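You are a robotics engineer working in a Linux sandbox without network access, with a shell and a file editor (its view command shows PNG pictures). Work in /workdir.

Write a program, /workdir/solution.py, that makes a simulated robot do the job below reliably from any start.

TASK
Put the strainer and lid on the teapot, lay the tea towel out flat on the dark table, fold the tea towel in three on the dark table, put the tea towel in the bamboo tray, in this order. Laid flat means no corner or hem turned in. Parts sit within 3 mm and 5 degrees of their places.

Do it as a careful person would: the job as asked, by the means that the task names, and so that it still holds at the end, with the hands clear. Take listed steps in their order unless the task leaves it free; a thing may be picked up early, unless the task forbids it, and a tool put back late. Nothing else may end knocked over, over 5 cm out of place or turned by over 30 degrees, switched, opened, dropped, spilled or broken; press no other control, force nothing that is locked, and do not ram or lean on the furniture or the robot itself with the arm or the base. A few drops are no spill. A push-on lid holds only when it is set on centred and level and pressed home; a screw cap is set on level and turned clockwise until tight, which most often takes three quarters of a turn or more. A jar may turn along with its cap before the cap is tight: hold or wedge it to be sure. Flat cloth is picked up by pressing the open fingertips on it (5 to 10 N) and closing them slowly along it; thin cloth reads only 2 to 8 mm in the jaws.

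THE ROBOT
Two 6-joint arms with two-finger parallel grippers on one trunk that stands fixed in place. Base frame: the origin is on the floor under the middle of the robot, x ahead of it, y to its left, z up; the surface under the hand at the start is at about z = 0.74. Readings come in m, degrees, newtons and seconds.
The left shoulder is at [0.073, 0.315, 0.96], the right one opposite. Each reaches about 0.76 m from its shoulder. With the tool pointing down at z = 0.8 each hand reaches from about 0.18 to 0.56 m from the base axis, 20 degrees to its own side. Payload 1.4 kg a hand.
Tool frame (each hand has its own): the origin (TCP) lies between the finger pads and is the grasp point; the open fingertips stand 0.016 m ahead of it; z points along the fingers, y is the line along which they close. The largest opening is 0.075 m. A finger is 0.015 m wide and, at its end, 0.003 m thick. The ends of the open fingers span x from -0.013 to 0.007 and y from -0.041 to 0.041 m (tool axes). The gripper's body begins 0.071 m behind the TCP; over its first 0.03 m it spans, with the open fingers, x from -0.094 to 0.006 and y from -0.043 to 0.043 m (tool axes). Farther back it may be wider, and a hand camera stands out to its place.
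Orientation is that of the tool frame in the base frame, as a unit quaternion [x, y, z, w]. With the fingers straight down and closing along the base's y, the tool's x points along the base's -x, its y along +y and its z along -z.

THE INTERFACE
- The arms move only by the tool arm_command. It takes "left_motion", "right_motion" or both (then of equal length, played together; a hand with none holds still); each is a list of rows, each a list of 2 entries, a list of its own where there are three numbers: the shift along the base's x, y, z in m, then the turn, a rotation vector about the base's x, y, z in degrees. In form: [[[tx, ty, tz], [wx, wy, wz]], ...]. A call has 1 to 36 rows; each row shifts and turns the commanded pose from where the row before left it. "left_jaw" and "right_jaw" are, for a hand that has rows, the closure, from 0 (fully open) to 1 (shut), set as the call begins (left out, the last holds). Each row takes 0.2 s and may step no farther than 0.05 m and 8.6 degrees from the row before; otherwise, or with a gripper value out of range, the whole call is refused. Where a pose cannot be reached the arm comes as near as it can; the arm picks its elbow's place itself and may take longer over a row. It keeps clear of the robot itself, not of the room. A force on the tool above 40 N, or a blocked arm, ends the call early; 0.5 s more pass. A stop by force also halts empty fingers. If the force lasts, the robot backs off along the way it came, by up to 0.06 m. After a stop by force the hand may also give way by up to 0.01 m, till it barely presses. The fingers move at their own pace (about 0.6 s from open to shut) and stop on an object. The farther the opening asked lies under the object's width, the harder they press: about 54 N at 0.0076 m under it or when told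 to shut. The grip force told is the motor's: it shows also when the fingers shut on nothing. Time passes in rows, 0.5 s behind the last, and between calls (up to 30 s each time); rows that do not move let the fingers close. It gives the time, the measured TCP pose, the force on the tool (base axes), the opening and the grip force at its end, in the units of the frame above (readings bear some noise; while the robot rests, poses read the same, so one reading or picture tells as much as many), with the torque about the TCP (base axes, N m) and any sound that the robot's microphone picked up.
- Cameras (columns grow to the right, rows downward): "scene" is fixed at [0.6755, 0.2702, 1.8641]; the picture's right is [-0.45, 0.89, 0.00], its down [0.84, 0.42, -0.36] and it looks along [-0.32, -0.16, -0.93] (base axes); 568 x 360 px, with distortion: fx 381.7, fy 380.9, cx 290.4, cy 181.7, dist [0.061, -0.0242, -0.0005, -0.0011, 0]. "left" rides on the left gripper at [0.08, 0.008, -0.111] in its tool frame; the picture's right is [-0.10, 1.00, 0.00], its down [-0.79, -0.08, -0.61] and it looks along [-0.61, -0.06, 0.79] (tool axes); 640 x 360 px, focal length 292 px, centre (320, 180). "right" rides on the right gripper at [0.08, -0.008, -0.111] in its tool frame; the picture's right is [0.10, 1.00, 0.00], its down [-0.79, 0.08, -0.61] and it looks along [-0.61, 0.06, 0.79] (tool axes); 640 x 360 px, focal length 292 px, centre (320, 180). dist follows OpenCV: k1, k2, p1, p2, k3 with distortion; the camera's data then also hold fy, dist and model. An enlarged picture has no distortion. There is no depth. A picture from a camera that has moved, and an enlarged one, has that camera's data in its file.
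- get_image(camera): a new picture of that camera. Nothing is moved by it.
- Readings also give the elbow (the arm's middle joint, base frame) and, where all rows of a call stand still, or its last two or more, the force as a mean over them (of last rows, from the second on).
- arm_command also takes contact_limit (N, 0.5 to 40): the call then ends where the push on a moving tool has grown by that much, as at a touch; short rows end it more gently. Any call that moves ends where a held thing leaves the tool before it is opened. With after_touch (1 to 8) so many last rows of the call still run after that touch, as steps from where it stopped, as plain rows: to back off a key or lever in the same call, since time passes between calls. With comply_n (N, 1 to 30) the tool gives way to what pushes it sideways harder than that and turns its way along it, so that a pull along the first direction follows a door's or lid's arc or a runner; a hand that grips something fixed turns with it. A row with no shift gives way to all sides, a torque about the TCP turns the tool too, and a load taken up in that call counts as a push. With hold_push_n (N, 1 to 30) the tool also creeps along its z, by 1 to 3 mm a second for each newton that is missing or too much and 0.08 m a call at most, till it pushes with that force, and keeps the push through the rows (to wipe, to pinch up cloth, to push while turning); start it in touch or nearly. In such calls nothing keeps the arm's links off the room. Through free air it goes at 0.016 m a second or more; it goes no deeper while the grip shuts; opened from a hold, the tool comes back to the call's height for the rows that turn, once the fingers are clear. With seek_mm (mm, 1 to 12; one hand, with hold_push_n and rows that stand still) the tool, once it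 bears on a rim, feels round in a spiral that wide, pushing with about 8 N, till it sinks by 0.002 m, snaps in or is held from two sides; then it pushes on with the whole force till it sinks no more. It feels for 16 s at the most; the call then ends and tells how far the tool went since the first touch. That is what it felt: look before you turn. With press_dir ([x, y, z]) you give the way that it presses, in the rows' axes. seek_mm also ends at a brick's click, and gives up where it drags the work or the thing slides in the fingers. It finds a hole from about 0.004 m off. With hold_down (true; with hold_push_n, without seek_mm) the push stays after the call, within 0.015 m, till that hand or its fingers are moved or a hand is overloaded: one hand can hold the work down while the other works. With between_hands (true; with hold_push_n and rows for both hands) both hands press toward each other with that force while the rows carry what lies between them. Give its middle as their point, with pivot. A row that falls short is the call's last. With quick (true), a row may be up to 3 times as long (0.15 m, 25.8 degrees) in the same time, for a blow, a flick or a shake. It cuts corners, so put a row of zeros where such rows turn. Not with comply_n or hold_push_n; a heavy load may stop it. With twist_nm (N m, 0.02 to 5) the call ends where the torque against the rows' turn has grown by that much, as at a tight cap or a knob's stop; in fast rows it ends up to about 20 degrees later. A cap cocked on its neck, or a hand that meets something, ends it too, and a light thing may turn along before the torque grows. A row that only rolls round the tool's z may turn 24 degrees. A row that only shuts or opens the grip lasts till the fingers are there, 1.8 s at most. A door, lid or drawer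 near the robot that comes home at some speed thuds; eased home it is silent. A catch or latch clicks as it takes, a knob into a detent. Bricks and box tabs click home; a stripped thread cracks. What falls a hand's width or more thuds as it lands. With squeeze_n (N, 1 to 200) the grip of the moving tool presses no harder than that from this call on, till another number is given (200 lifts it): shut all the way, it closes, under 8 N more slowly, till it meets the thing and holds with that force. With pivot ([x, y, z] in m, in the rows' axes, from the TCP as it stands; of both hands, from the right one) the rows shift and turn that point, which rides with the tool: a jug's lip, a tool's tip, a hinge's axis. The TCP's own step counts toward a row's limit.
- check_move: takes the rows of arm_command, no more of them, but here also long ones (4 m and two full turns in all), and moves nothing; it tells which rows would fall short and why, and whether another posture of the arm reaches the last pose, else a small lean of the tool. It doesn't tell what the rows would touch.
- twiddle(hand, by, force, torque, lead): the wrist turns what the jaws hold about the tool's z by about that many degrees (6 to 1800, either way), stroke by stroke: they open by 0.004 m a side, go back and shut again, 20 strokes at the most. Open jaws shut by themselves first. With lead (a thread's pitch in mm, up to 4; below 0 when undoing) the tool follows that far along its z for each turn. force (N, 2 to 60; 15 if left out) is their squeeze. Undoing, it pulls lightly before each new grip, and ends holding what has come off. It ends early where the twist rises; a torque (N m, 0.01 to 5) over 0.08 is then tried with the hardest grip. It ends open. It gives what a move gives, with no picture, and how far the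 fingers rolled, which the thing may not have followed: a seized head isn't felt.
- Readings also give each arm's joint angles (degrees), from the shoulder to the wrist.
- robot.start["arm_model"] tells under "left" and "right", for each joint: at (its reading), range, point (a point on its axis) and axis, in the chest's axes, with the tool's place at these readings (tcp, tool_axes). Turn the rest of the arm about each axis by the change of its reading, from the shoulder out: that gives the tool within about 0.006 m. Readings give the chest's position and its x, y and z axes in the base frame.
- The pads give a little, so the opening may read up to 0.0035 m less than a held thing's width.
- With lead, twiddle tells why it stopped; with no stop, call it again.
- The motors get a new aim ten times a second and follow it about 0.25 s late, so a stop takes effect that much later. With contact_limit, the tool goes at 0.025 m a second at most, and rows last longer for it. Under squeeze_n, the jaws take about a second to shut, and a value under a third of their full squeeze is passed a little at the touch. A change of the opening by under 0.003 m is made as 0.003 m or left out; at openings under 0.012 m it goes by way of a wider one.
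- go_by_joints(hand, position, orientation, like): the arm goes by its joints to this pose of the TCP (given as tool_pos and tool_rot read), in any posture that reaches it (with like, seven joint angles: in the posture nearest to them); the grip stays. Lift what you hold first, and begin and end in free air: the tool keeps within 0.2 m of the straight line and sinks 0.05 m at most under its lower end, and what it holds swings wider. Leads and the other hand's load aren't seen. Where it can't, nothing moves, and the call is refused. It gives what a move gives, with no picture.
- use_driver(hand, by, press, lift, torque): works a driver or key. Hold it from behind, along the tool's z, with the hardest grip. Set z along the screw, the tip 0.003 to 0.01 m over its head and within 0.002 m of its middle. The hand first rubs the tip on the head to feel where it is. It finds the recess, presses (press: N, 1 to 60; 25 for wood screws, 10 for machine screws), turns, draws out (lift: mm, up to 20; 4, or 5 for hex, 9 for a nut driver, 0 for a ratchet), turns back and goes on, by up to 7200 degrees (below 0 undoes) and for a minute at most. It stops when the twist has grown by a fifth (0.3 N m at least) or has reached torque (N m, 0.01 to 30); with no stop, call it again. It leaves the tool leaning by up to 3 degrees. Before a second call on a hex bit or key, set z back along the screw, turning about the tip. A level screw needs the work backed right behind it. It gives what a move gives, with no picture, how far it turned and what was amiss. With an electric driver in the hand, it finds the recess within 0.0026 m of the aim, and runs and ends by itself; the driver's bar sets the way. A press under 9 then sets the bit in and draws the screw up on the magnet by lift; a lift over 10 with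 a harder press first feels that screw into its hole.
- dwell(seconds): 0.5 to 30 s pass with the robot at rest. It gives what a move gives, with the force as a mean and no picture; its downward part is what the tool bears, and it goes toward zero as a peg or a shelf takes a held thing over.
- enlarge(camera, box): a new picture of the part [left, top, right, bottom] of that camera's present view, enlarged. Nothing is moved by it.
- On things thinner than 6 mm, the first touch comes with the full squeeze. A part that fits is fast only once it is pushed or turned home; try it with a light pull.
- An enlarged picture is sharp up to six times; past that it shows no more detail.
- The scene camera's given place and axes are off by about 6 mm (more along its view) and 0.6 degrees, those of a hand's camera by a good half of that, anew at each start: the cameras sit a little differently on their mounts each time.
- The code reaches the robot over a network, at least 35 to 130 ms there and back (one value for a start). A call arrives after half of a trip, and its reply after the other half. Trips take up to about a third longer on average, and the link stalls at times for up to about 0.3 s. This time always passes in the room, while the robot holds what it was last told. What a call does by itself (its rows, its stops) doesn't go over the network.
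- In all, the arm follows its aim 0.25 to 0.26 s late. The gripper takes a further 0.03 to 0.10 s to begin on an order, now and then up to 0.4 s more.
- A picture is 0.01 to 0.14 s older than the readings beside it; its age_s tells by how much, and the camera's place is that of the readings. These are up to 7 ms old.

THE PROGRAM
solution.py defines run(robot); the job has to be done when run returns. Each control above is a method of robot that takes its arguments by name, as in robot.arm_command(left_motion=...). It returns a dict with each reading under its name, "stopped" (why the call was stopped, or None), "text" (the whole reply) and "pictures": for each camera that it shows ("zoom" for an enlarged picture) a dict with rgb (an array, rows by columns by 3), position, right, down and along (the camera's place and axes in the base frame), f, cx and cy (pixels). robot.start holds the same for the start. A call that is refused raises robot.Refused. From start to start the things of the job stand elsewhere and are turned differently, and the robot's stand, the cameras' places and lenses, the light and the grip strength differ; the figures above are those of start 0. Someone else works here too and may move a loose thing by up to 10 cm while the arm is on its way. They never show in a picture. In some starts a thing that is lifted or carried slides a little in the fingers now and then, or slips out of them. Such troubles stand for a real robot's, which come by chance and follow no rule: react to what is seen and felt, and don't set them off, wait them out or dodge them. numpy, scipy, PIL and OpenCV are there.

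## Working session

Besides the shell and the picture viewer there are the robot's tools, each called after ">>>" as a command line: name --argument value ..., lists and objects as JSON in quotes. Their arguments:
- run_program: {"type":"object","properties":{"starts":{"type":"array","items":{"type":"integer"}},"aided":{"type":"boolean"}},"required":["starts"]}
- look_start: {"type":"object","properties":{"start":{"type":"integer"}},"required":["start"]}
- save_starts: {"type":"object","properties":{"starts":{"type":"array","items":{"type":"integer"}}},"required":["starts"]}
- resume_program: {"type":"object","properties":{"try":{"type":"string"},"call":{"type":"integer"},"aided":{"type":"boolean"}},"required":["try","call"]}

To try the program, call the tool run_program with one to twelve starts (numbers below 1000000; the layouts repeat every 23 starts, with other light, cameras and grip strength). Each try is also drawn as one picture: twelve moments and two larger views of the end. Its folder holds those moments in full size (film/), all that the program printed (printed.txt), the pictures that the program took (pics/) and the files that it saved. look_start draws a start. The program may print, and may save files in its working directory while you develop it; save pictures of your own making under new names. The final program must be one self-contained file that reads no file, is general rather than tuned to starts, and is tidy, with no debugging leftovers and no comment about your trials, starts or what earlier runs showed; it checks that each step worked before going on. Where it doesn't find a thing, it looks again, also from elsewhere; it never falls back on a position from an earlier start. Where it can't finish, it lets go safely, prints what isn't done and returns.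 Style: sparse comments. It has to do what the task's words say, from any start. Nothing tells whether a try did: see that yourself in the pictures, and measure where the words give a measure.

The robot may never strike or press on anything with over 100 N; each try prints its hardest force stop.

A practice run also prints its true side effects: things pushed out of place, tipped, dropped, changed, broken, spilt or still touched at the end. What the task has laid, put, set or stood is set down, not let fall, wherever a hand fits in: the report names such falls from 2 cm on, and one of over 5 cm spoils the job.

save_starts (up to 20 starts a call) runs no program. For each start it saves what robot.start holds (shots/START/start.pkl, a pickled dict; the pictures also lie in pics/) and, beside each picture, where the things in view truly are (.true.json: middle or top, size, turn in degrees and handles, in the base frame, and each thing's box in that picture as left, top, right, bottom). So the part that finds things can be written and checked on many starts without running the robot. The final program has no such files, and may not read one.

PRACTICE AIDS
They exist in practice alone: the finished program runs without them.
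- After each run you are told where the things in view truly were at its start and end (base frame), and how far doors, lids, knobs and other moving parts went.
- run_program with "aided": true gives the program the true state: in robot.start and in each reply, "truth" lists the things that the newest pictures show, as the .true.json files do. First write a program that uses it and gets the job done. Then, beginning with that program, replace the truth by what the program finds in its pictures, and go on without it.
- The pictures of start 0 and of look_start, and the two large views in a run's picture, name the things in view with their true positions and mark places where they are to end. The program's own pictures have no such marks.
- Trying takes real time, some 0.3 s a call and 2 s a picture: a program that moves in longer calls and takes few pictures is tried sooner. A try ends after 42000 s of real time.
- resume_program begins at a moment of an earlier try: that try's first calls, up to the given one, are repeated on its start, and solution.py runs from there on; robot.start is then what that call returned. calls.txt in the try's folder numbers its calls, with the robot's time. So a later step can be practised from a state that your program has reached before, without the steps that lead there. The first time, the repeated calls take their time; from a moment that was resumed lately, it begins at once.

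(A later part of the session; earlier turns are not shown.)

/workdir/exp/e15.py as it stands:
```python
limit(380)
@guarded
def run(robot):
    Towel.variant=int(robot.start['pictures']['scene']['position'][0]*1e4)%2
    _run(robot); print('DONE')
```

>>> run_program --starts '[253,254,256,258,260,261,262,265,268,272,273,274]' --aided true

```text
start 253: the program ran to its end; ended at 10 s after 17 calls; force stops 0; side effects: none; picture: runs/020_start253/film.png
truly, at the start (base frame, m): teapot middle [0.397, 0.52, 0.778], turned 62.0 degrees; tea strainer middle [0.283, 0.29, 0.77], turned -4.0 degrees; teapot lid middle [0.353, 0.19, 0.757], turned -62.0 degrees; tea towel middle [0.385, -0.03, 0.76], its own corners [[0.403, 0.072, 0.741], [0.347, 0.009, 0.741], [0.399, -0.177, 0.741], [0.389, -0.053, 0.796]], 18% lying open; dark table top [0.485, 0.05, 0.74], turned -90.0 degrees; towel tray top [0.41, -0.31, 0.746], turned -90.0 degrees; bamboo tray middle [0.41, -0.31, 0.751], turned -90.0 degrees
truly, at the end (base frame, m): teapot middle [0.397, 0.52, 0.778], turned 62.0 degrees; tea strainer middle [0.283, 0.29, 0.77], turned -4.0 degrees; teapot lid middle [0.353, 0.19, 0.757], turned -62.0 degrees; tea towel middle [0.385, -0.03, 0.76], its own corners [[0.403, 0.072, 0.741], [0.347, 0.009, 0.741], [0.399, -0.177, 0.741], [0.389, -0.053, 0.796]], 18% lying open; dark table top [0.485, 0.05, 0.74], turned -90.0 degrees; towel tray top [0.41, -0.31, 0.746], turned -90.0 degrees; bamboo tray middle [0.41, -0.31, 0.751], turned -90.0 degrees

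start 254: the program ran to its end; ended at 384 s after 212 calls; force stops 0; side effects: none; picture: runs/020_start254/film.png
truly, at the start (base frame, m): teapot middle [0.631, 0.135, 0.778], turned -13.0 degrees; tea strainer middle [0.478, 0.173, 0.77], turned -76.0 degrees; teapot lid middle [0.316, 0.149, 0.757], turned -171.0 degrees; tea towel middle [0.547, -0.109, 0.762], its own corners [[0.523, 0.007, 0.741], [0.498, -0.094, 0.741], [0.626, -0.219, 0.741], [0.519, -0.168, 0.767]], 17% lying open; dark table top [0.535, -0.1, 0.74], turned -90.0 degrees; towel tray top [0.46, -0.46, 0.746], turned -90.0 degrees; bamboo tray middle [0.46, -0.46, 0.751], turned -90.0 degrees
truly, at the end (base frame, m): teapot middle [0.631, 0.135, 0.778], turned -13.0 degrees; tea strainer middle [0.478, 0.173, 0.77], turned -76.0 degrees; teapot lid middle [0.316, 0.149, 0.757], turned -171.0 degrees; tea towel middle [0.403, -0.31, 0.763], its own corners [[0.334, -0.307, 0.743], [0.394, -0.426, 0.753], [0.324, -0.386, 0.751], [0.426, -0.19, 0.741]], 21% lying open; dark table top [0.535, -0.1, 0.74], turned -90.0 degrees; towel tray top [0.46, -0.46, 0.746], turned -90.0 degrees; bamboo tray middle [0.46, -0.46, 0.751], turned -90.0 degrees

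start 256: the program ran to its end; ended at 368 s after 221 calls; force stops 1, the hardest at 43 N; side effects: none; picture: runs/020_start256/film.png
truly, at the start (base frame, m): teapot middle [0.515, 0.146, 0.778], turned 26.0 degrees; tea strainer middle [0.33, 0.282, 0.77], turned -81.0 degrees; teapot lid middle [0.29, 0.1, 0.757], turned -6.0 degrees; tea towel middle [0.441, -0.167, 0.76], its own corners [[0.389, -0.057, 0.741], [0.378, -0.156, 0.741], [0.543, -0.269, 0.741], [0.427, -0.234, 0.755]], 18% lying open; dark table top [0.485, -0.1, 0.74], turned -90.0 degrees; towel tray top [0.41, -0.46, 0.746], turned -90.0 degrees; bamboo tray middle [0.41, -0.46, 0.751], turned -90.0 degrees
truly, at the end (base frame, m): teapot middle [0.516, 0.148, 0.778], turned 26.0 degrees; tea strainer middle [0.33, 0.282, 0.77], turned -81.0 degrees; teapot lid middle [0.29, 0.1, 0.757], turned -6.0 degrees; tea towel middle [0.447, 0.316, 0.755], its own corners [[0.477, 0.347, 0.741], [0.435, 0.328, 0.743], [0.397, 0.357, 0.746], [0.363, 0.281, 0.761]], 20% lying open; dark table top [0.485, -0.1, 0.74], turned -90.0 degrees; towel tray top [0.411, -0.46, 0.746], turned -90.0 degrees; bamboo tray middle [0.411, -0.46, 0.751], turned -90.0 degrees

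start 258: the program ran to its end; ended at 387 s after 227 calls; force stops 0; side effects: none; picture: runs/020_start258/film.png
truly, at the start (base frame, m): teapot middle [0.444, 0.345, 0.778], turned -73.0 degrees; tea strainer middle [0.366, 0.5, 0.77], turned -106.0 degrees; teapot lid middle [0.297, 0.207, 0.757], turned 71.0 degrees; tea towel middle [0.473, -0.055, 0.762], its own corners [[0.435, 0.053, 0.741], [0.428, -0.029, 0.741], [0.561, -0.152, 0.741], [0.434, -0.084, 0.772]], 19% lying open; dark table top [0.485, 0.0, 0.74], turned -90.0 degrees; towel tray top [0.41, -0.36, 0.746], turned -90.0 degrees; bamboo tray middle [0.41, -0.36, 0.751], turned -90.0 degrees
truly, at the end (base frame, m): teapot middle [0.444, 0.345, 0.778], turned -73.0 degrees; tea strainer middle [0.366, 0.5, 0.77], turned -106.0 degrees; teapot lid middle [0.297, 0.207, 0.757], turned 71.0 degrees; tea towel middle [0.505, -0.087, 0.753], its own corners [[0.364, -0.001, 0.745], [0.516, 0.124, 0.753], [0.507, -0.161, 0.741], [0.605, -0.291, 0.762]], 43% lying open; dark table top [0.485, 0.0, 0.74], turned -90.0 degrees; towel tray top [0.395, -0.364, 0.746], turned -89.0 degrees; bamboo tray middle [0.395, -0.364, 0.751], turned -89.0 degrees

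start 260: the program ran to its end; ended at 363 s after 214 calls; force stops 1, the hardest at 40 N; side effects: none; picture: runs/020_start260/film.png
truly, at the start (base frame, m): teapot middle [0.58, 0.322, 0.778], turned -98.0 degrees; tea strainer middle [0.404, 0.474, 0.77], turned 50.0 degrees; teapot lid middle [0.349, 0.188, 0.757], turned 42.0 degrees; tea towel middle [0.478, -0.124, 0.762], its own corners [[0.418, -0.014, 0.741], [0.454, -0.118, 0.741], [0.582, -0.204, 0.741], [0.447, -0.163, 0.783]], 20% lying open; dark table top [0.585, -0.05, 0.74], turned -90.0 degrees; towel tray top [0.51, -0.41, 0.746], turned -90.0 degrees
truly, at the end (base frame, m): teapot middle [0.58, 0.322, 0.778], turned -98.0 degrees; tea strainer middle [0.404, 0.474, 0.77], turned 50.0 degrees; teapot lid middle [0.349, 0.188, 0.757], turned 42.0 degrees; tea towel middle [0.472, -0.071, 0.751], its own corners [[0.571, 0.163, 0.755], [0.519, -0.014, 0.741], [0.433, -0.295, 0.763], [0.479, -0.163, 0.742]], 39% lying open; dark table top [0.585, -0.05, 0.74], turned -90.0 degrees; towel tray top [0.51, -0.41, 0.746], turned -90.0 degrees; bamboo tray middle [0.51, -0.41, 0.751], turned -90.0 degrees

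start 261: the program ran to its end; ended at 378 s after 234 calls; force stops 0; side effects: none; picture: runs/020_start261/film.png
truly, at the start (base frame, m): teapot middle [0.55, 0.223, 0.778], turned -118.0 degrees; tea strainer middle [0.384, 0.435, 0.77], turned -103.0 degrees; teapot lid middle [0.408, 0.158, 0.757], turned -26.0 degrees; tea towel middle [0.519, -0.048, 0.759], its own corners [[0.516, 0.071, 0.741], [0.477, -0.016, 0.741], [0.574, -0.187, 0.741], [0.536, -0.057, 0.785]], 19% lying open; dark table top [0.585, 0.0, 0.74], turned -90.0 degrees; towel tray top [0.51, -0.36, 0.746], turned -90.0 degrees; bamboo tray middle [0.51, -0.36, 0.751], turned -90.0 degrees
truly, at the end (base frame, m): teapot middle [0.55, 0.223, 0.778], turned -118.0 degrees; tea strainer middle [0.384, 0.435, 0.77], turned -103.0 degrees; teapot lid middle [0.408, 0.158, 0.757], turned -26.0 degrees; tea towel middle [0.492, -0.087, 0.742], its own corners [[0.304, 0.085, 0.741], [0.273, -0.202, 0.737], [0.684, -0.244, 0.756], [0.708, 0.032, 0.75]], 98% lying open; dark table top [0.585, 0.0, 0.74], turned -90.0 degrees; towel tray top [0.51, -0.36, 0.746], turned -90.0 degrees; bamboo tray middle [0.51, -0.36, 0.751], turned -90.0 degrees

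start 262: the program ran to its end; ended at 386 s after 231 calls; force stops 0; side effects: none; picture: runs/020_start262/film.png
truly, at the start (base frame, m): teapot middle [0.554, 0.346, 0.778], turned -81.0 degrees; tea strainer middle [0.321, 0.429, 0.77], turned -38.0 degrees; teapot lid middle [0.366, 0.245, 0.757], turned -143.0 degrees; tea towel middle [0.456, -0.075, 0.761], its own corners [[0.382, 0.016, 0.741], [0.395, -0.081, 0.741], [0.566, -0.156, 0.744], [0.476, -0.155, 0.765]], 19% lying open; dark table top [0.535, 0.0, 0.74], turned -90.0 degrees; towel tray top [0.46, -0.36, 0.746], turned -90.0 degrees; bamboo tray middle [0.46, -0.36, 0.751], turned -90.0 degrees
truly, at the end (base frame, m): teapot middle [0.554, 0.346, 0.778], turned -81.0 degrees; tea strainer middle [0.321, 0.429, 0.77], turned -38.0 degrees; teapot lid middle [0.366, 0.245, 0.757], turned -143.0 degrees; tea towel middle [0.465, -0.027, 0.742], its own corners [[0.668, -0.184, 0.742], [0.673, 0.109, 0.746], [0.261, 0.128, 0.741], [0.267, -0.164, 0.741]], 98% lying open; dark table top [0.535, 0.0, 0.74], turned -90.0 degrees; towel tray top [0.46, -0.36, 0.746], turned -90.0 degrees; bamboo tray middle [0.46, -0.36, 0.751], turned -90.0 degrees

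start 265: the program ran to its end; ended at 388 s after 233 calls; force stops 0; side effects: none; picture: runs/020_start265/film.png
truly, at the start (base frame, m): teapot middle [0.49, 0.407, 0.778], turned 12.0 degrees; tea strainer middle [0.342, 0.327, 0.77], turned -11.0 degrees; teapot lid middle [0.372, 0.234, 0.757], turned -165.0 degrees; tea towel middle [0.615, 0.039, 0.761], its own corners [[0.574, 0.143, 0.741], [0.556, 0.051, 0.741], [0.708, -0.053, 0.743], [0.584, -0.028, 0.764]], 19% lying open; dark table top [0.585, 0.05, 0.74], turned -90.0 degrees; towel tray top [0.51, -0.31, 0.746], turned -90.0 degrees; bamboo tray middle [0.51, -0.31, 0.751], turned -90.0 degrees
truly, at the end (base frame, m): teapot middle [0.49, 0.407, 0.778], turned 12.0 degrees; tea strainer middle [0.342, 0.327, 0.77], turned -11.0 degrees; teapot lid middle [0.372, 0.234, 0.757], turned -165.0 degrees; tea towel middle [0.413, 0.017, 0.762], its own corners [[0.474, 0.108, 0.755], [0.447, 0.022, 0.742], [0.371, 0.067, 0.771], [0.415, 0.076, 0.756]], 13% lying open; dark table top [0.585, 0.05, 0.74], turned -90.0 degrees; towel tray top [0.51, -0.31, 0.746], turned -90.0 degrees; bamboo tray middle [0.51, -0.31, 0.751], turned -90.0 degrees

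start 268: the program ran to its end; ended at 361 s after 224 calls; force stops 1, the hardest at 40 N; side effects: none; picture: runs/020_start268/film.png
truly, at the start (base frame, m): teapot middle [0.602, 0.08, 0.778], turned -109.0 degrees; tea strainer middle [0.311, 0.132, 0.77], turned 75.0 degrees; teapot lid middle [0.32, 0.002, 0.757], turned -153.0 degrees; tea towel middle [0.434, -0.233, 0.76], its own corners [[0.439, -0.114, 0.741], [0.392, -0.198, 0.741], [0.461, -0.378, 0.741], [0.444, -0.258, 0.781]], 18% lying open; dark table top [0.535, -0.15, 0.74], turned -90.0 degrees; towel tray top [0.46, -0.51, 0.746], turned -90.0 degrees; bamboo tray middle [0.46, -0.51, 0.751], turned -90.0 degrees
truly, at the end (base frame, m): teapot middle [0.602, 0.08, 0.778], turned -109.0 degrees; tea strainer middle [0.311, 0.132, 0.77], turned 75.0 degrees; teapot lid middle [0.32, 0.002, 0.757], turned -153.0 degrees; tea towel middle [0.408, -0.339, 0.756], its own corners [[0.517, -0.14, 0.752], [0.36, -0.28, 0.749], [0.349, -0.567, 0.751], [0.431, -0.365, 0.745]], 35% lying open; dark table top [0.535, -0.15, 0.74], turned -90.0 degrees; towel tray top [0.459, -0.51, 0.746], turned -90.0 degrees; bamboo tray middle [0.459, -0.51, 0.751], turned -90.0 degrees

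start 272: the program ran to its end; ended at 262 s after 158 calls; force stops 0; side effects: none; picture: runs/020_start272/film.png
truly, at the start (base frame, m): teapot middle [0.418, 0.429, 0.778], turned 109.0 degrees; tea strainer middle [0.273, 0.386, 0.77], turned -90.0 degrees; teapot lid middle [0.207, 0.267, 0.757], turned -14.0 degrees; tea towel middle [0.484, 0.036, 0.76], its own corners [[0.416, 0.13, 0.741], [0.422, 0.039, 0.741], [0.595, -0.034, 0.741], [0.469, -0.028, 0.758]], 18% lying open; dark table top [0.485, 0.0, 0.74], turned -90.0 degrees; towel tray top [0.41, -0.36, 0.746], turned -90.0 degrees; bamboo tray middle [0.41, -0.36, 0.751], turned -90.0 degrees
truly, at the end (base frame, m): teapot middle [0.418, 0.429, 0.778], turned 109.0 degrees; tea strainer middle [0.273, 0.386, 0.77], turned -90.0 degrees; teapot lid middle [0.207, 0.267, 0.757], turned -14.0 degrees; tea towel middle [0.381, -0.357, 0.754], its own corners [[0.249, -0.407, 0.761], [0.473, -0.419, 0.747], [0.534, -0.326, 0.756], [0.256, -0.294, 0.753]], 31% lying open; dark table top [0.485, 0.0, 0.74], turned -90.0 degrees; towel tray top [0.41, -0.36, 0.746], turned -90.0 degrees; bamboo tray middle [0.41, -0.36, 0.751], turned -90.0 degrees

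start 273: the program ran to its end; ended at 373 s after 227 calls; force stops 1, the hardest at 40 N; side effects: none; picture: runs/020_start273/film.png
truly, at the start (base frame, m): teapot middle [0.388, 0.026, 0.778], turned 160.0 degrees; tea strainer middle [0.521, 0.212, 0.77], turned -148.0 degrees; teapot lid middle [0.302, 0.284, 0.757], turned -72.0 degrees; tea towel middle [0.383, -0.236, 0.763], its own corners [[0.35, -0.123, 0.741], [0.316, -0.198, 0.741], [0.47, -0.331, 0.741], [0.35, -0.278, 0.768]], 18% lying open; dark table top [0.485, -0.15, 0.74], turned -90.0 degrees; towel tray top [0.41, -0.51, 0.746], turned -90.0 degrees; bamboo tray middle [0.41, -0.51, 0.751], turned -90.0 degrees
truly, at the end (base frame, m): teapot middle [0.378, 0.046, 0.778], turned 153.0 degrees; tea strainer middle [0.521, 0.212, 0.77], turned -148.0 degrees; teapot lid middle [0.302, 0.284, 0.757], turned -72.0 degrees; tea towel middle [0.331, -0.32, 0.757], its own corners [[0.285, -0.098, 0.741], [0.376, -0.304, 0.741], [0.348, -0.57, 0.77], [0.443, -0.365, 0.742]], 34% lying open; dark table top [0.485, -0.15, 0.74], turned -90.0 degrees; towel tray top [0.413, -0.51, 0.746], turned -90.0 degrees; bamboo tray middle [0.413, -0.51, 0.751], turned -90.0 degrees

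start 274: the program ran to its end; ended at 364 s after 205 calls; force stops 0; side effects: none; picture: runs/020_start274/film.png
truly, at the start (base frame, m): teapot middle [0.468, 0.095, 0.778], turned -16.0 degrees; tea strainer middle [0.414, 0.454, 0.77], turned 95.0 degrees; teapot lid middle [0.401, 0.255, 0.757], turned 0.0 degrees; tea towel middle [0.509, -0.153, 0.761], its own corners [[0.428, -0.064, 0.741], [0.457, -0.166, 0.741], [0.625, -0.223, 0.741], [0.499, -0.21, 0.789]], 21% lying open; dark table top [0.585, -0.1, 0.74], turned -90.0 degrees; towel tray top [0.51, -0.46, 0.746], turned -90.0 degrees
truly, at the end (base frame, m): teapot middle [0.468, 0.095, 0.778], turned -16.0 degrees; tea strainer middle [0.414, 0.454, 0.77], turned 95.0 degrees; teapot lid middle [0.401, 0.255, 0.757], turned 0.0 degrees; tea towel middle [0.458, -0.267, 0.756], its own corners [[0.447, -0.028, 0.742], [0.46, -0.278, 0.741], [0.456, -0.507, 0.747], [0.459, -0.342, 0.753]], 28% lying open; dark table top [0.585, -0.1, 0.74], turned -90.0 degrees; towel tray top [0.51, -0.46, 0.746], turned -90.0 degrees; bamboo tray middle [0.51, -0.46, 0.751], turned -90.0 degrees
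```

```bash
cd /workdir && ls && wc -l src/*.py exp/_dev.py exp/e15.py exp/e16.py
```

```text
build.py
dev.py
ed.py
exp
lg.sh
mont.py
pics
runs
sheet.py
shots
solution.py
src
start0
t1.py
t10.py
t11.py
t12.py
t13.py
t14.py
t15.py
t16.py
t17.py
t18.py
t19.py
t2.py
t20.py
t21.py
t22.py
t23.py
t24.py
t25.py
t26.py
t27.py
t28.py
t29.py
t3.py
t30.py
t31.py
t32.py
t33.py
t34.py
t35.py
t36.py
t37.py
t38.py
t39.py
t4.py
t40.py
t41.py
t42.py
t5.py
t6.py
t7.py
t8.py
t9.py
t_ik.py
tags.py
tmp
  197 src/a_base.py
  180 src/b_see.py
  188 src/c_rig.py
  215 src/d_room.py
  102 src/e_round.py
  118 src/e_shape.py
  209 src/f_teapot.py
  359 src/f_towel.py
   14 src/z_run.py
  100 exp/_dev.py
    5 exp/e15.py
   28 exp/e16.py
 1715 total
```

```bash
cd /workdir && cat src/a_base.py src/b_see.py
```

```text
"""Closes the teapot, then spreads, folds and stows the tea towel."""
import collections
import copy
import itertools

import cv2
import numpy as np
from scipy import linalg, ndimage, optimize
from scipy.spatial.transform import Rotation, Slerp

HANDS = ("left", "right")
OTHER = {"left": "right", "right": "left"}
SIDE = {"left": 1, "right": -1}
UP = np.array([0.0, 0.0, 1.0])
TIP = 0.016
TABLE = 0.74


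class Failure(Exception):
    """A step can't be finished."""


class Mishap(Exception):
    """A move went wrong; the step can be tried again."""


def unit(v):
    v = np.asarray(v, float)
    return v / (np.linalg.norm(v, axis=-1, keepdims=True) + 1e-12)


def norm(v):
    return np.linalg.norm(v, axis=-1)


def dot(a, b):
    return (a * b).sum(-1)


def left_of(v):
    return np.stack([-v[..., 1], v[..., 0]], -1)


def at(xy, z):
    return np.array([xy[0], xy[1], z], float)


def heading(deg):
    return np.stack([np.cos(np.radians(deg)), np.sin(np.radians(deg))], -1)


def bearing(v):
    return float(np.degrees(np.arctan2(v[1], v[0])))


def over(value, limit, scale):
    """A cost that is zero up to the limit and one a scale beyond it."""
    return (np.maximum(0, (value - limit) / scale)) ** 2


def wrap(deg):
    return (deg + 180.0) % 360.0 - 180.0


def turn(rotvec_deg):
    return Rotation.from_rotvec(rotvec_deg, degrees=True).as_matrix()


def turn_of(matrix):
    return Rotation.from_matrix(matrix).as_rotvec(degrees=True)


def tool(yaw=0.0, lean=0.0, roll=0.0):
    """Fingers down, leaning toward the heading yaw, closing across it."""
    return turn([0, 0, yaw]) @ turn([0, 180 - lean, 0]) @ turn([roll, 0, 0])


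class View:
    """A picture and the pinhole camera that took it."""

    def __init__(self, pic):
        self.rgb = np.ascontiguousarray(pic["rgb"], np.uint8)
        self.pos = np.array(pic["position"], float)
        u, _, vt = np.linalg.svd(np.column_stack([pic["right"], pic["down"], pic["along"]]))
        self.rot = u @ vt
        self.f = np.array([pic["f"], pic.get("fy", pic["f"])], float)
        self.c = np.array([pic["cx"], pic["cy"]], float) - 0.5
        if "dist" in pic:
            k = np.array([[self.f[0], 0, self.c[0]], [0, self.f[1], self.c[1]], [0, 0, 1]])
            self.rgb = cv2.undistort(self.rgb, k, np.array(pic["dist"], float))

    def pixel(self, p):
        q = (np.asarray(p, float) - self.pos) @ self.rot
        return q[..., :2] / np.maximum(q[..., 2:], 1e-3) * self.f + self.c

    def ray(self, px):
        q = (np.asarray(px, float) - self.c) / self.f
        return np.concatenate([q, np.ones_like(q[..., :1])], -1) @ self.rot.T

    def point(self, px, z):
        d = self.ray(px)
        return self.pos + d * ((z - self.pos[2]) / np.minimum(d[..., 2], -1e-3))[..., None]

    def sample(self, image, points):
        px = self.pixel(points).astype(np.float32)
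        return cv2.remap(image, px[..., 0], px[..., 1], cv2.INTER_LINEAR)

    def moved(self, error, pivot):
        """The same picture from a camera turned (degrees) about pivot and shifted (mm)."""
        view = copy.copy(self)
        r = turn(error[:3])
        view.rot, view.pos = r @ self.rot, pivot + r @ (self.pos - pivot) + error[3:] / 1000
        return view


class Grid:
    """A level raster on the table; rows run along x, columns along y."""

    def __init__(self, low, high, cell):
        self.low, self.cell = np.array(low, float), cell
        self.shape = tuple(np.round((np.array(high) - self.low) / cell).astype(int))

    def points(self, z=TABLE):
        xy = self.place(np.indices(self.shape).transpose(1, 2, 0))
        return np.dstack([xy, np.full(self.shape, z)])

    def place(self, index):
        return self.low + np.asarray(index) * self.cell

    def index(self, p):
        return (np.asarray(p)[..., :2] - self.low) / self.cell

    def read(self, image, p):
        u = self.index(p)
        return ndimage.map_coordinates(image, [u[..., 0].ravel(), u[..., 1].ravel()], order=1).reshape(u.shape[:-1])


class Arm:
    """Closed-form kinematics, with the dimensions taken from the robot's arm model."""

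    STIFFNESS = np.array([80, 80, 80, 20, 20, 20])

    def __init__(self, model, chest):
        p = np.array(model["point"]) + chest
        axis = np.array(model["axis"])
        axes = np.array(model["tool_axes"]).T
        self.base = p[0, :2]
        self.side = np.sign(axis[0, 2])
        self.shoulder = np.array([norm(p[1, :2] - p[0, :2]), p[1, 2]])
        self.upper, self.fore = norm(p[3] - p[1]), norm(p[4] - p[3])
        centre = p[5] + axis[5] * ((p[6] - p[5]) @ axis[5])
        self.link = norm(centre - p[4])
        self.wrist = axes.T @ (centre - np.array(model["tcp"]) - chest)
        bend = np.degrees(np.arccos(unit(p[3] - p[1]) @ unit(p[4] - p[3])))
        self.kink = model["at"][3] - bend
        self.range = np.array(model["range"])[[0, 1, 3, 4, 5, 6]]
        self.range[2, 0] = -180

    def solve(self, pos, rot):
        """For one pose or many: joint angles, the joints' axes and places, and the reach to spare."""
        x, y, z = np.moveaxis(rot, -1, 0)
        w = pos + rot @ self.wrist
        out = unit((w - at(self.base, 0)) * [1, 1, 0])
        across = np.cross(UP, out)
        pitch = np.arctan2(dot(z, out), z[..., 2]) % (2 * np.pi)

        def pitched(angle):
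            return np.sin(angle)[..., None] * out + np.cos(angle)[..., None] * UP

        shoulder = at(self.base, self.shoulder[1]) + out * self.shoulder[0]
        d = w - self.link * pitched(pitch) - shoulder
        c = np.clip((dot(d, d) - self.upper ** 2 - self.fore ** 2) / (2 * self.upper * self.fore), -1, 1)
        bend = np.arccos(c)
        lift = np.arctan2(dot(d, out), d[..., 2]) - np.arctan2(self.fore * np.sin(bend), self.upper + self.fore * c)
        hinge = pitched(pitch - np.pi / 2)
        q = np.degrees(np.stack([self.side * np.arctan2(out[..., 1], out[..., 0]), lift, bend, pitch - lift - bend,
                                 np.arccos(np.clip(-dot(z, across), -1, 1)),
                                 np.arctan2(dot(y, hinge), -dot(x, hinge))], -1))
        q[..., 2:4] += [self.kink, -self.kink]
        axes = np.stack([0 * z + UP, across, across, across, hinge, z], -2)
        foot = 0 * w + at(self.base, 0)
        places = np.stack([foot, shoulder, shoulder + self.upper * pitched(lift), shoulder + d, w, w], -2)
        return q, axes, places, self.upper + self.fore - norm(d)

    def margin(self, pos, rot):
        """Joint angles, and the room to the nearest joint limit, full stretch or the trunk; 2 mm count as a degree."""
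        q, axes, places, slack = self.solve(pos, rot)
        heel = places[..., 4, :] - 0.08 * axes[..., 4, :] + 0.03 * rot[..., 2]
        front = np.min([pos[..., 0] + 0.05, places[..., 4, 0], heel[..., 0] + 0.08], 0)
        slack = np.minimum(slack, 0.018 + front - np.interp(pos[..., 2], [0.8, 0.88], [0.27, 0.2]))
        return q, np.minimum(np.minimum(q - self.range[:, 0], self.range[:, 1] - q).min(-1), slack * 500)

    def give(self, pos, rot, force):
        """How far the soft joints let the fingertips yield to a force on them."""
        _, axes, places, _ = self.solve(pos, rot)
        lever = np.cross(axes, pos + TIP * rot[:, 2] - places)
        return lever.T @ (lever @ force / self.STIFFNESS)


def blur(image, sigma):
    return cv2.GaussianBlur(np.asarray(image, np.float32), (0, 0), sigma)


def disc(radius):
    return cv2.getStructuringElement(cv2.MORPH_ELLIPSE, (2 * radius + 1,) * 2)


def morph(mask, operation, radius):
    return cv2.morphologyEx(mask.astype(np.uint8), operation, disc(radius)) > 0


def blobs(mask, least=1):
    """The connected parts of a mask, largest first."""
    _, labels, stats, _ = cv2.connectedComponentsWithStats(mask.astype(np.uint8))
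    order = 1 + np.argsort(-stats[1:, cv2.CC_STAT_AREA])
    return [labels == k for k in order[:12] if stats[k, cv2.CC_STAT_AREA] >= least]


class Colours:
    """Masks of a picture by log colour ratios, which shading leaves alone."""

    def __init__(self, rgb, sigma=1.0):
        r, self.light, b = np.log(blur(rgb, sigma) + 1).transpose(2, 0, 1)
        self.warm, self.leafy = r - b, self.light - (r + b) / 2
        lit = self.light > 3.2
        self.blue = lit & (self.warm < -0.27) & (self.leafy > -0.07) & (self.light > 3.7)
        self.green = lit & (self.leafy > 0.075) & (abs(self.warm) < 0.2)
        self.bamboo = lit & (self.warm > 0.5) & (self.leafy > 0.06)
        self.wood = lit & (self.warm > 0.13) & (self.leafy < 0.03)


def grain(view, grid):
    """The table's grain from above, at even contrast, and its mask."""
    colours = Colours(view.rgb, 1.5)
    points = grid.points()
    steep = norm(points - view.pos) < 2.1 * (view.pos[2] - TABLE)
    wood = morph(morph(colours.wood, cv2.MORPH_OPEN, 3), cv2.MORPH_ERODE, 3)
    mask = ((view.sample(wood.astype(np.float32), points) > 0.99) & steep).astype(np.float32)
    image = blur(view.rgb, max(0.3, 0.4 * grid.cell * view.f[0] / (view.pos[2] - TABLE)))
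    level = view.sample(np.log(np.maximum(image[..., 0] - 0.6 * image[..., 2], 0) + 8), points)

    def mean(values, across, along):
        sigma = np.array([across, along]) / grid.cell
        return ndimage.gaussian_filter(values * mask, sigma) / (ndimage.gaussian_filter(mask, sigma) + 1e-4)

    band = mean(level, 0.0015, 0.003) - mean(level, 0.007, 0.007)
    return band / np.sqrt(mean(band ** 2, 0.012, 0.012) + 1e-5) * mask, mask


def white_or_blue(c):
    """Blue checks, and whatever has the colour of the white ones between them."""
    blue = morph(c.blue, cv2.MORPH_OPEN, 1)
    near = morph(blue, cv2.MORPH_DILATE, 4) & ~blue
    if blue.sum() < 30:
        return blue
    white = near & (c.light > np.percentile(c.light[near], 80))
    warm, light = np.median(c.warm[white]), np.median(c.light[white])
    pale = (c.warm < warm + 0.13) & (c.light > light - 0.55)
    shaded = (c.warm < warm + 0.04) & (c.light > light - 1.0)
    return blue | (pale | shaded) & ~c.green


class Ground:
    """The table as the scene camera shows it, for placing the hand cameras."""

    def __init__(self):
        self.grid = Grid([0.0, -1.0], [1.1, 1.0], 0.002)
        self.grain = np.zeros(self.grid.shape, np.float32)

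    def add(self, view):
        band, _ = grain(view, self.grid)
        frame = np.pad(np.ones(np.array(view.rgb.shape[:2]) - 12, np.float32), 6)
        inside = view.sample(frame, self.grid.points()) > 0.99
        self.grain[inside] = band[inside]

    def locate(self, view, pivot, mean, spread):
        """The error of a hand camera's pose, given a prior for it; None if the match is poor."""
        guess = view.moved(mean, pivot)
        corner = np.round(self.grid.index(guess.point([320, 90], TABLE))).astype(int) - 100
        reach = int(np.clip(np.sqrt(spread[3:5, 3:5].trace()), 5, 30) * 1.2)
        corner = np.clip(corner, reach, np.array(self.grid.shape) - 200 - reach)
        grid = Grid(self.grid.place(corner), self.grid.place(corner + 200), self.grid.cell)
        band, mask = grain(guess, grid)
        if mask.sum() < 1500:
            return None
        around = self.grain[corner[0] - reach:corner[0] + 200 + reach, corner[1] - reach:corner[1] + 200 + reach]
        quad = np.array([[40, 40], [40, 160], [160, 160], [160, 40]], np.float32)
        quad_px = guess.pixel(np.c_[grid.place(quad), np.full(4, TABLE)])
        count = int(np.clip(np.sqrt(np.linalg.det(spread[:3, :3])) * 20, 25, 600))
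        weight = np.linalg.inv(np.linalg.cholesky(spread))
        starts = []
        for error in np.random.default_rng(0).multivariate_normal(mean, spread, count):
            error[3:5] = mean[3:5]
            target = grid.index(view.moved(error, pivot).point(quad_px, TABLE)).astype(np.float32)
            warped = cv2.warpPerspective(band, cv2.getPerspectiveTransform(quad[:, ::-1].copy(), target[:, ::-1].copy()), (200, 200))
            _, best, _, (j, i) = cv2.minMaxLoc(cv2.matchTemplate(around, warped, cv2.TM_CCORR))
            error[3:5] += (np.array([i, j]) - reach) * grid.cell * 1000
            starts.append((best / np.sqrt((warped ** 2).sum() + 1), error))
        cells = np.argwhere(mask > 0)
        cells = cells[::max(1, len(cells) // 5000)]
        px, seen = guess.pixel(np.c_[grid.place(cells), np.full(len(cells), TABLE)]), band[tuple(cells.T)]
        scale = np.sqrt(mask.sum() / len(cells) / 25)

        def expected(error):
            return self.grid.read(self.grain, view.moved(error, pivot).point(px, TABLE))

        def residual(error):
            return np.r_[(expected(error) - 0.7 * seen) * scale / 0.7, weight @ (error - mean)]

        def slope(error):
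            steps = np.diag([0.05] * 3 + [0.3] * 3)
            return np.stack([(residual(error + e) - residual(error - e)) / (2 * e.sum()) for e in steps], 1)

        fits = [optimize.least_squares(residual, error, slope, x_scale=[0.3] * 3 + [1] * 3, max_nfev=20)
                for _, error in sorted(starts, key=lambda s: -s[0])[:6]]
        fit = max(fits, key=lambda f: np.corrcoef(expected(f.x), seen)[0, 1] - 0.002 * (f.fun[-6:] ** 2).sum())
        match = np.corrcoef(expected(fit.x), seen)[0, 1]
        if not match > 0.45:
            return None
        return fit.x, np.linalg.inv(fit.jac[:-6].T @ fit.jac[:-6] + 1e-3 * np.eye(6)), match


def fingertips(views):
    """Pixels of the two open fingertips, from several pictures of one hand camera."""
    votes = []
    for view in views:
        c = Colours(view.rgb, 0.7)
        inner = np.zeros(c.light.shape, bool)
        inner[205:235, 212:228] = inner[205:235, 412:428] = True
        warm, light = np.median(c.warm[inner]), np.median(c.light[inner])
        votes.append((abs(c.warm - warm) < 0.14) & (c.light < light + 0.55))
    mask = morph(np.mean(votes, 0) > 0.6, cv2.MORPH_OPEN, 1)
    tips = []
    for left in (200, 360):
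        parts = [b for b in blobs(mask[100:200, left:left + 80], 200) if b[-1].any()]
        if not parts:
            return None
        rows, columns = np.nonzero(parts[0])
        tips.append([left + columns[rows < rows.min() + 3].mean(), 100 + rows.min() - 0.5])
    return np.array(tips)


class Drift:
    """Learns how far a hand truly is from its reading: joint offsets plus a local rest."""

    LOCAL = np.diag([0.4, 0.4, 0.3, 2.0, 2.5, 2.0]) ** 2
    NOISE = np.diag([0.25, 0.25, 0.2, 1.0, 2.0, 1.0]) ** 2

    def __init__(self, arm):
        self.arm = arm
        self.poses, self.errors, self.spreads = [], [], []
        self.inverse = None

    def describe(self, pos, rot):
        q, axes, places, _ = self.arm.solve(pos, rot)
        axes = np.r_[1.8 * axes, np.diag([0.5, 0.5, 1.0])]
        places = np.r_[places, [[0.45, 0, TABLE]] * 3]
        twists = np.c_[axes, np.cross(np.radians(axes), pos - places) * 1000]
        return q, np.r_[twists, np.c_[np.zeros((3, 3)), np.diag([13, 13, 6])]].T

    def kernel(self, a, b):
        return a[1] @ b[1].T + self.LOCAL * np.exp(-0.5 * (((a[0] - b[0]) / 25) ** 2).sum())

    def predict(self, pos, rot):
        here = self.describe(pos, rot)
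        spread = self.kernel(here, here) + self.NOISE
        if not self.poses:
            return np.zeros(6), spread
        k = np.hstack([self.kernel(here, other) for other in self.poses])
        return k @ self.inverse @ np.concatenate(self.errors), spread - k @ self.inverse @ k.T

    def add(self, pos, rot, error, spread):
        self.poses.append(self.describe(pos, rot))
        self.errors.append(error)
        self.spreads.append(spread + self.NOISE)
        k = np.block([[self.kernel(a, b) for b in self.poses] for a in self.poses])
        self.inverse = np.linalg.inv(k + linalg.block_diag(*self.spreads))
```

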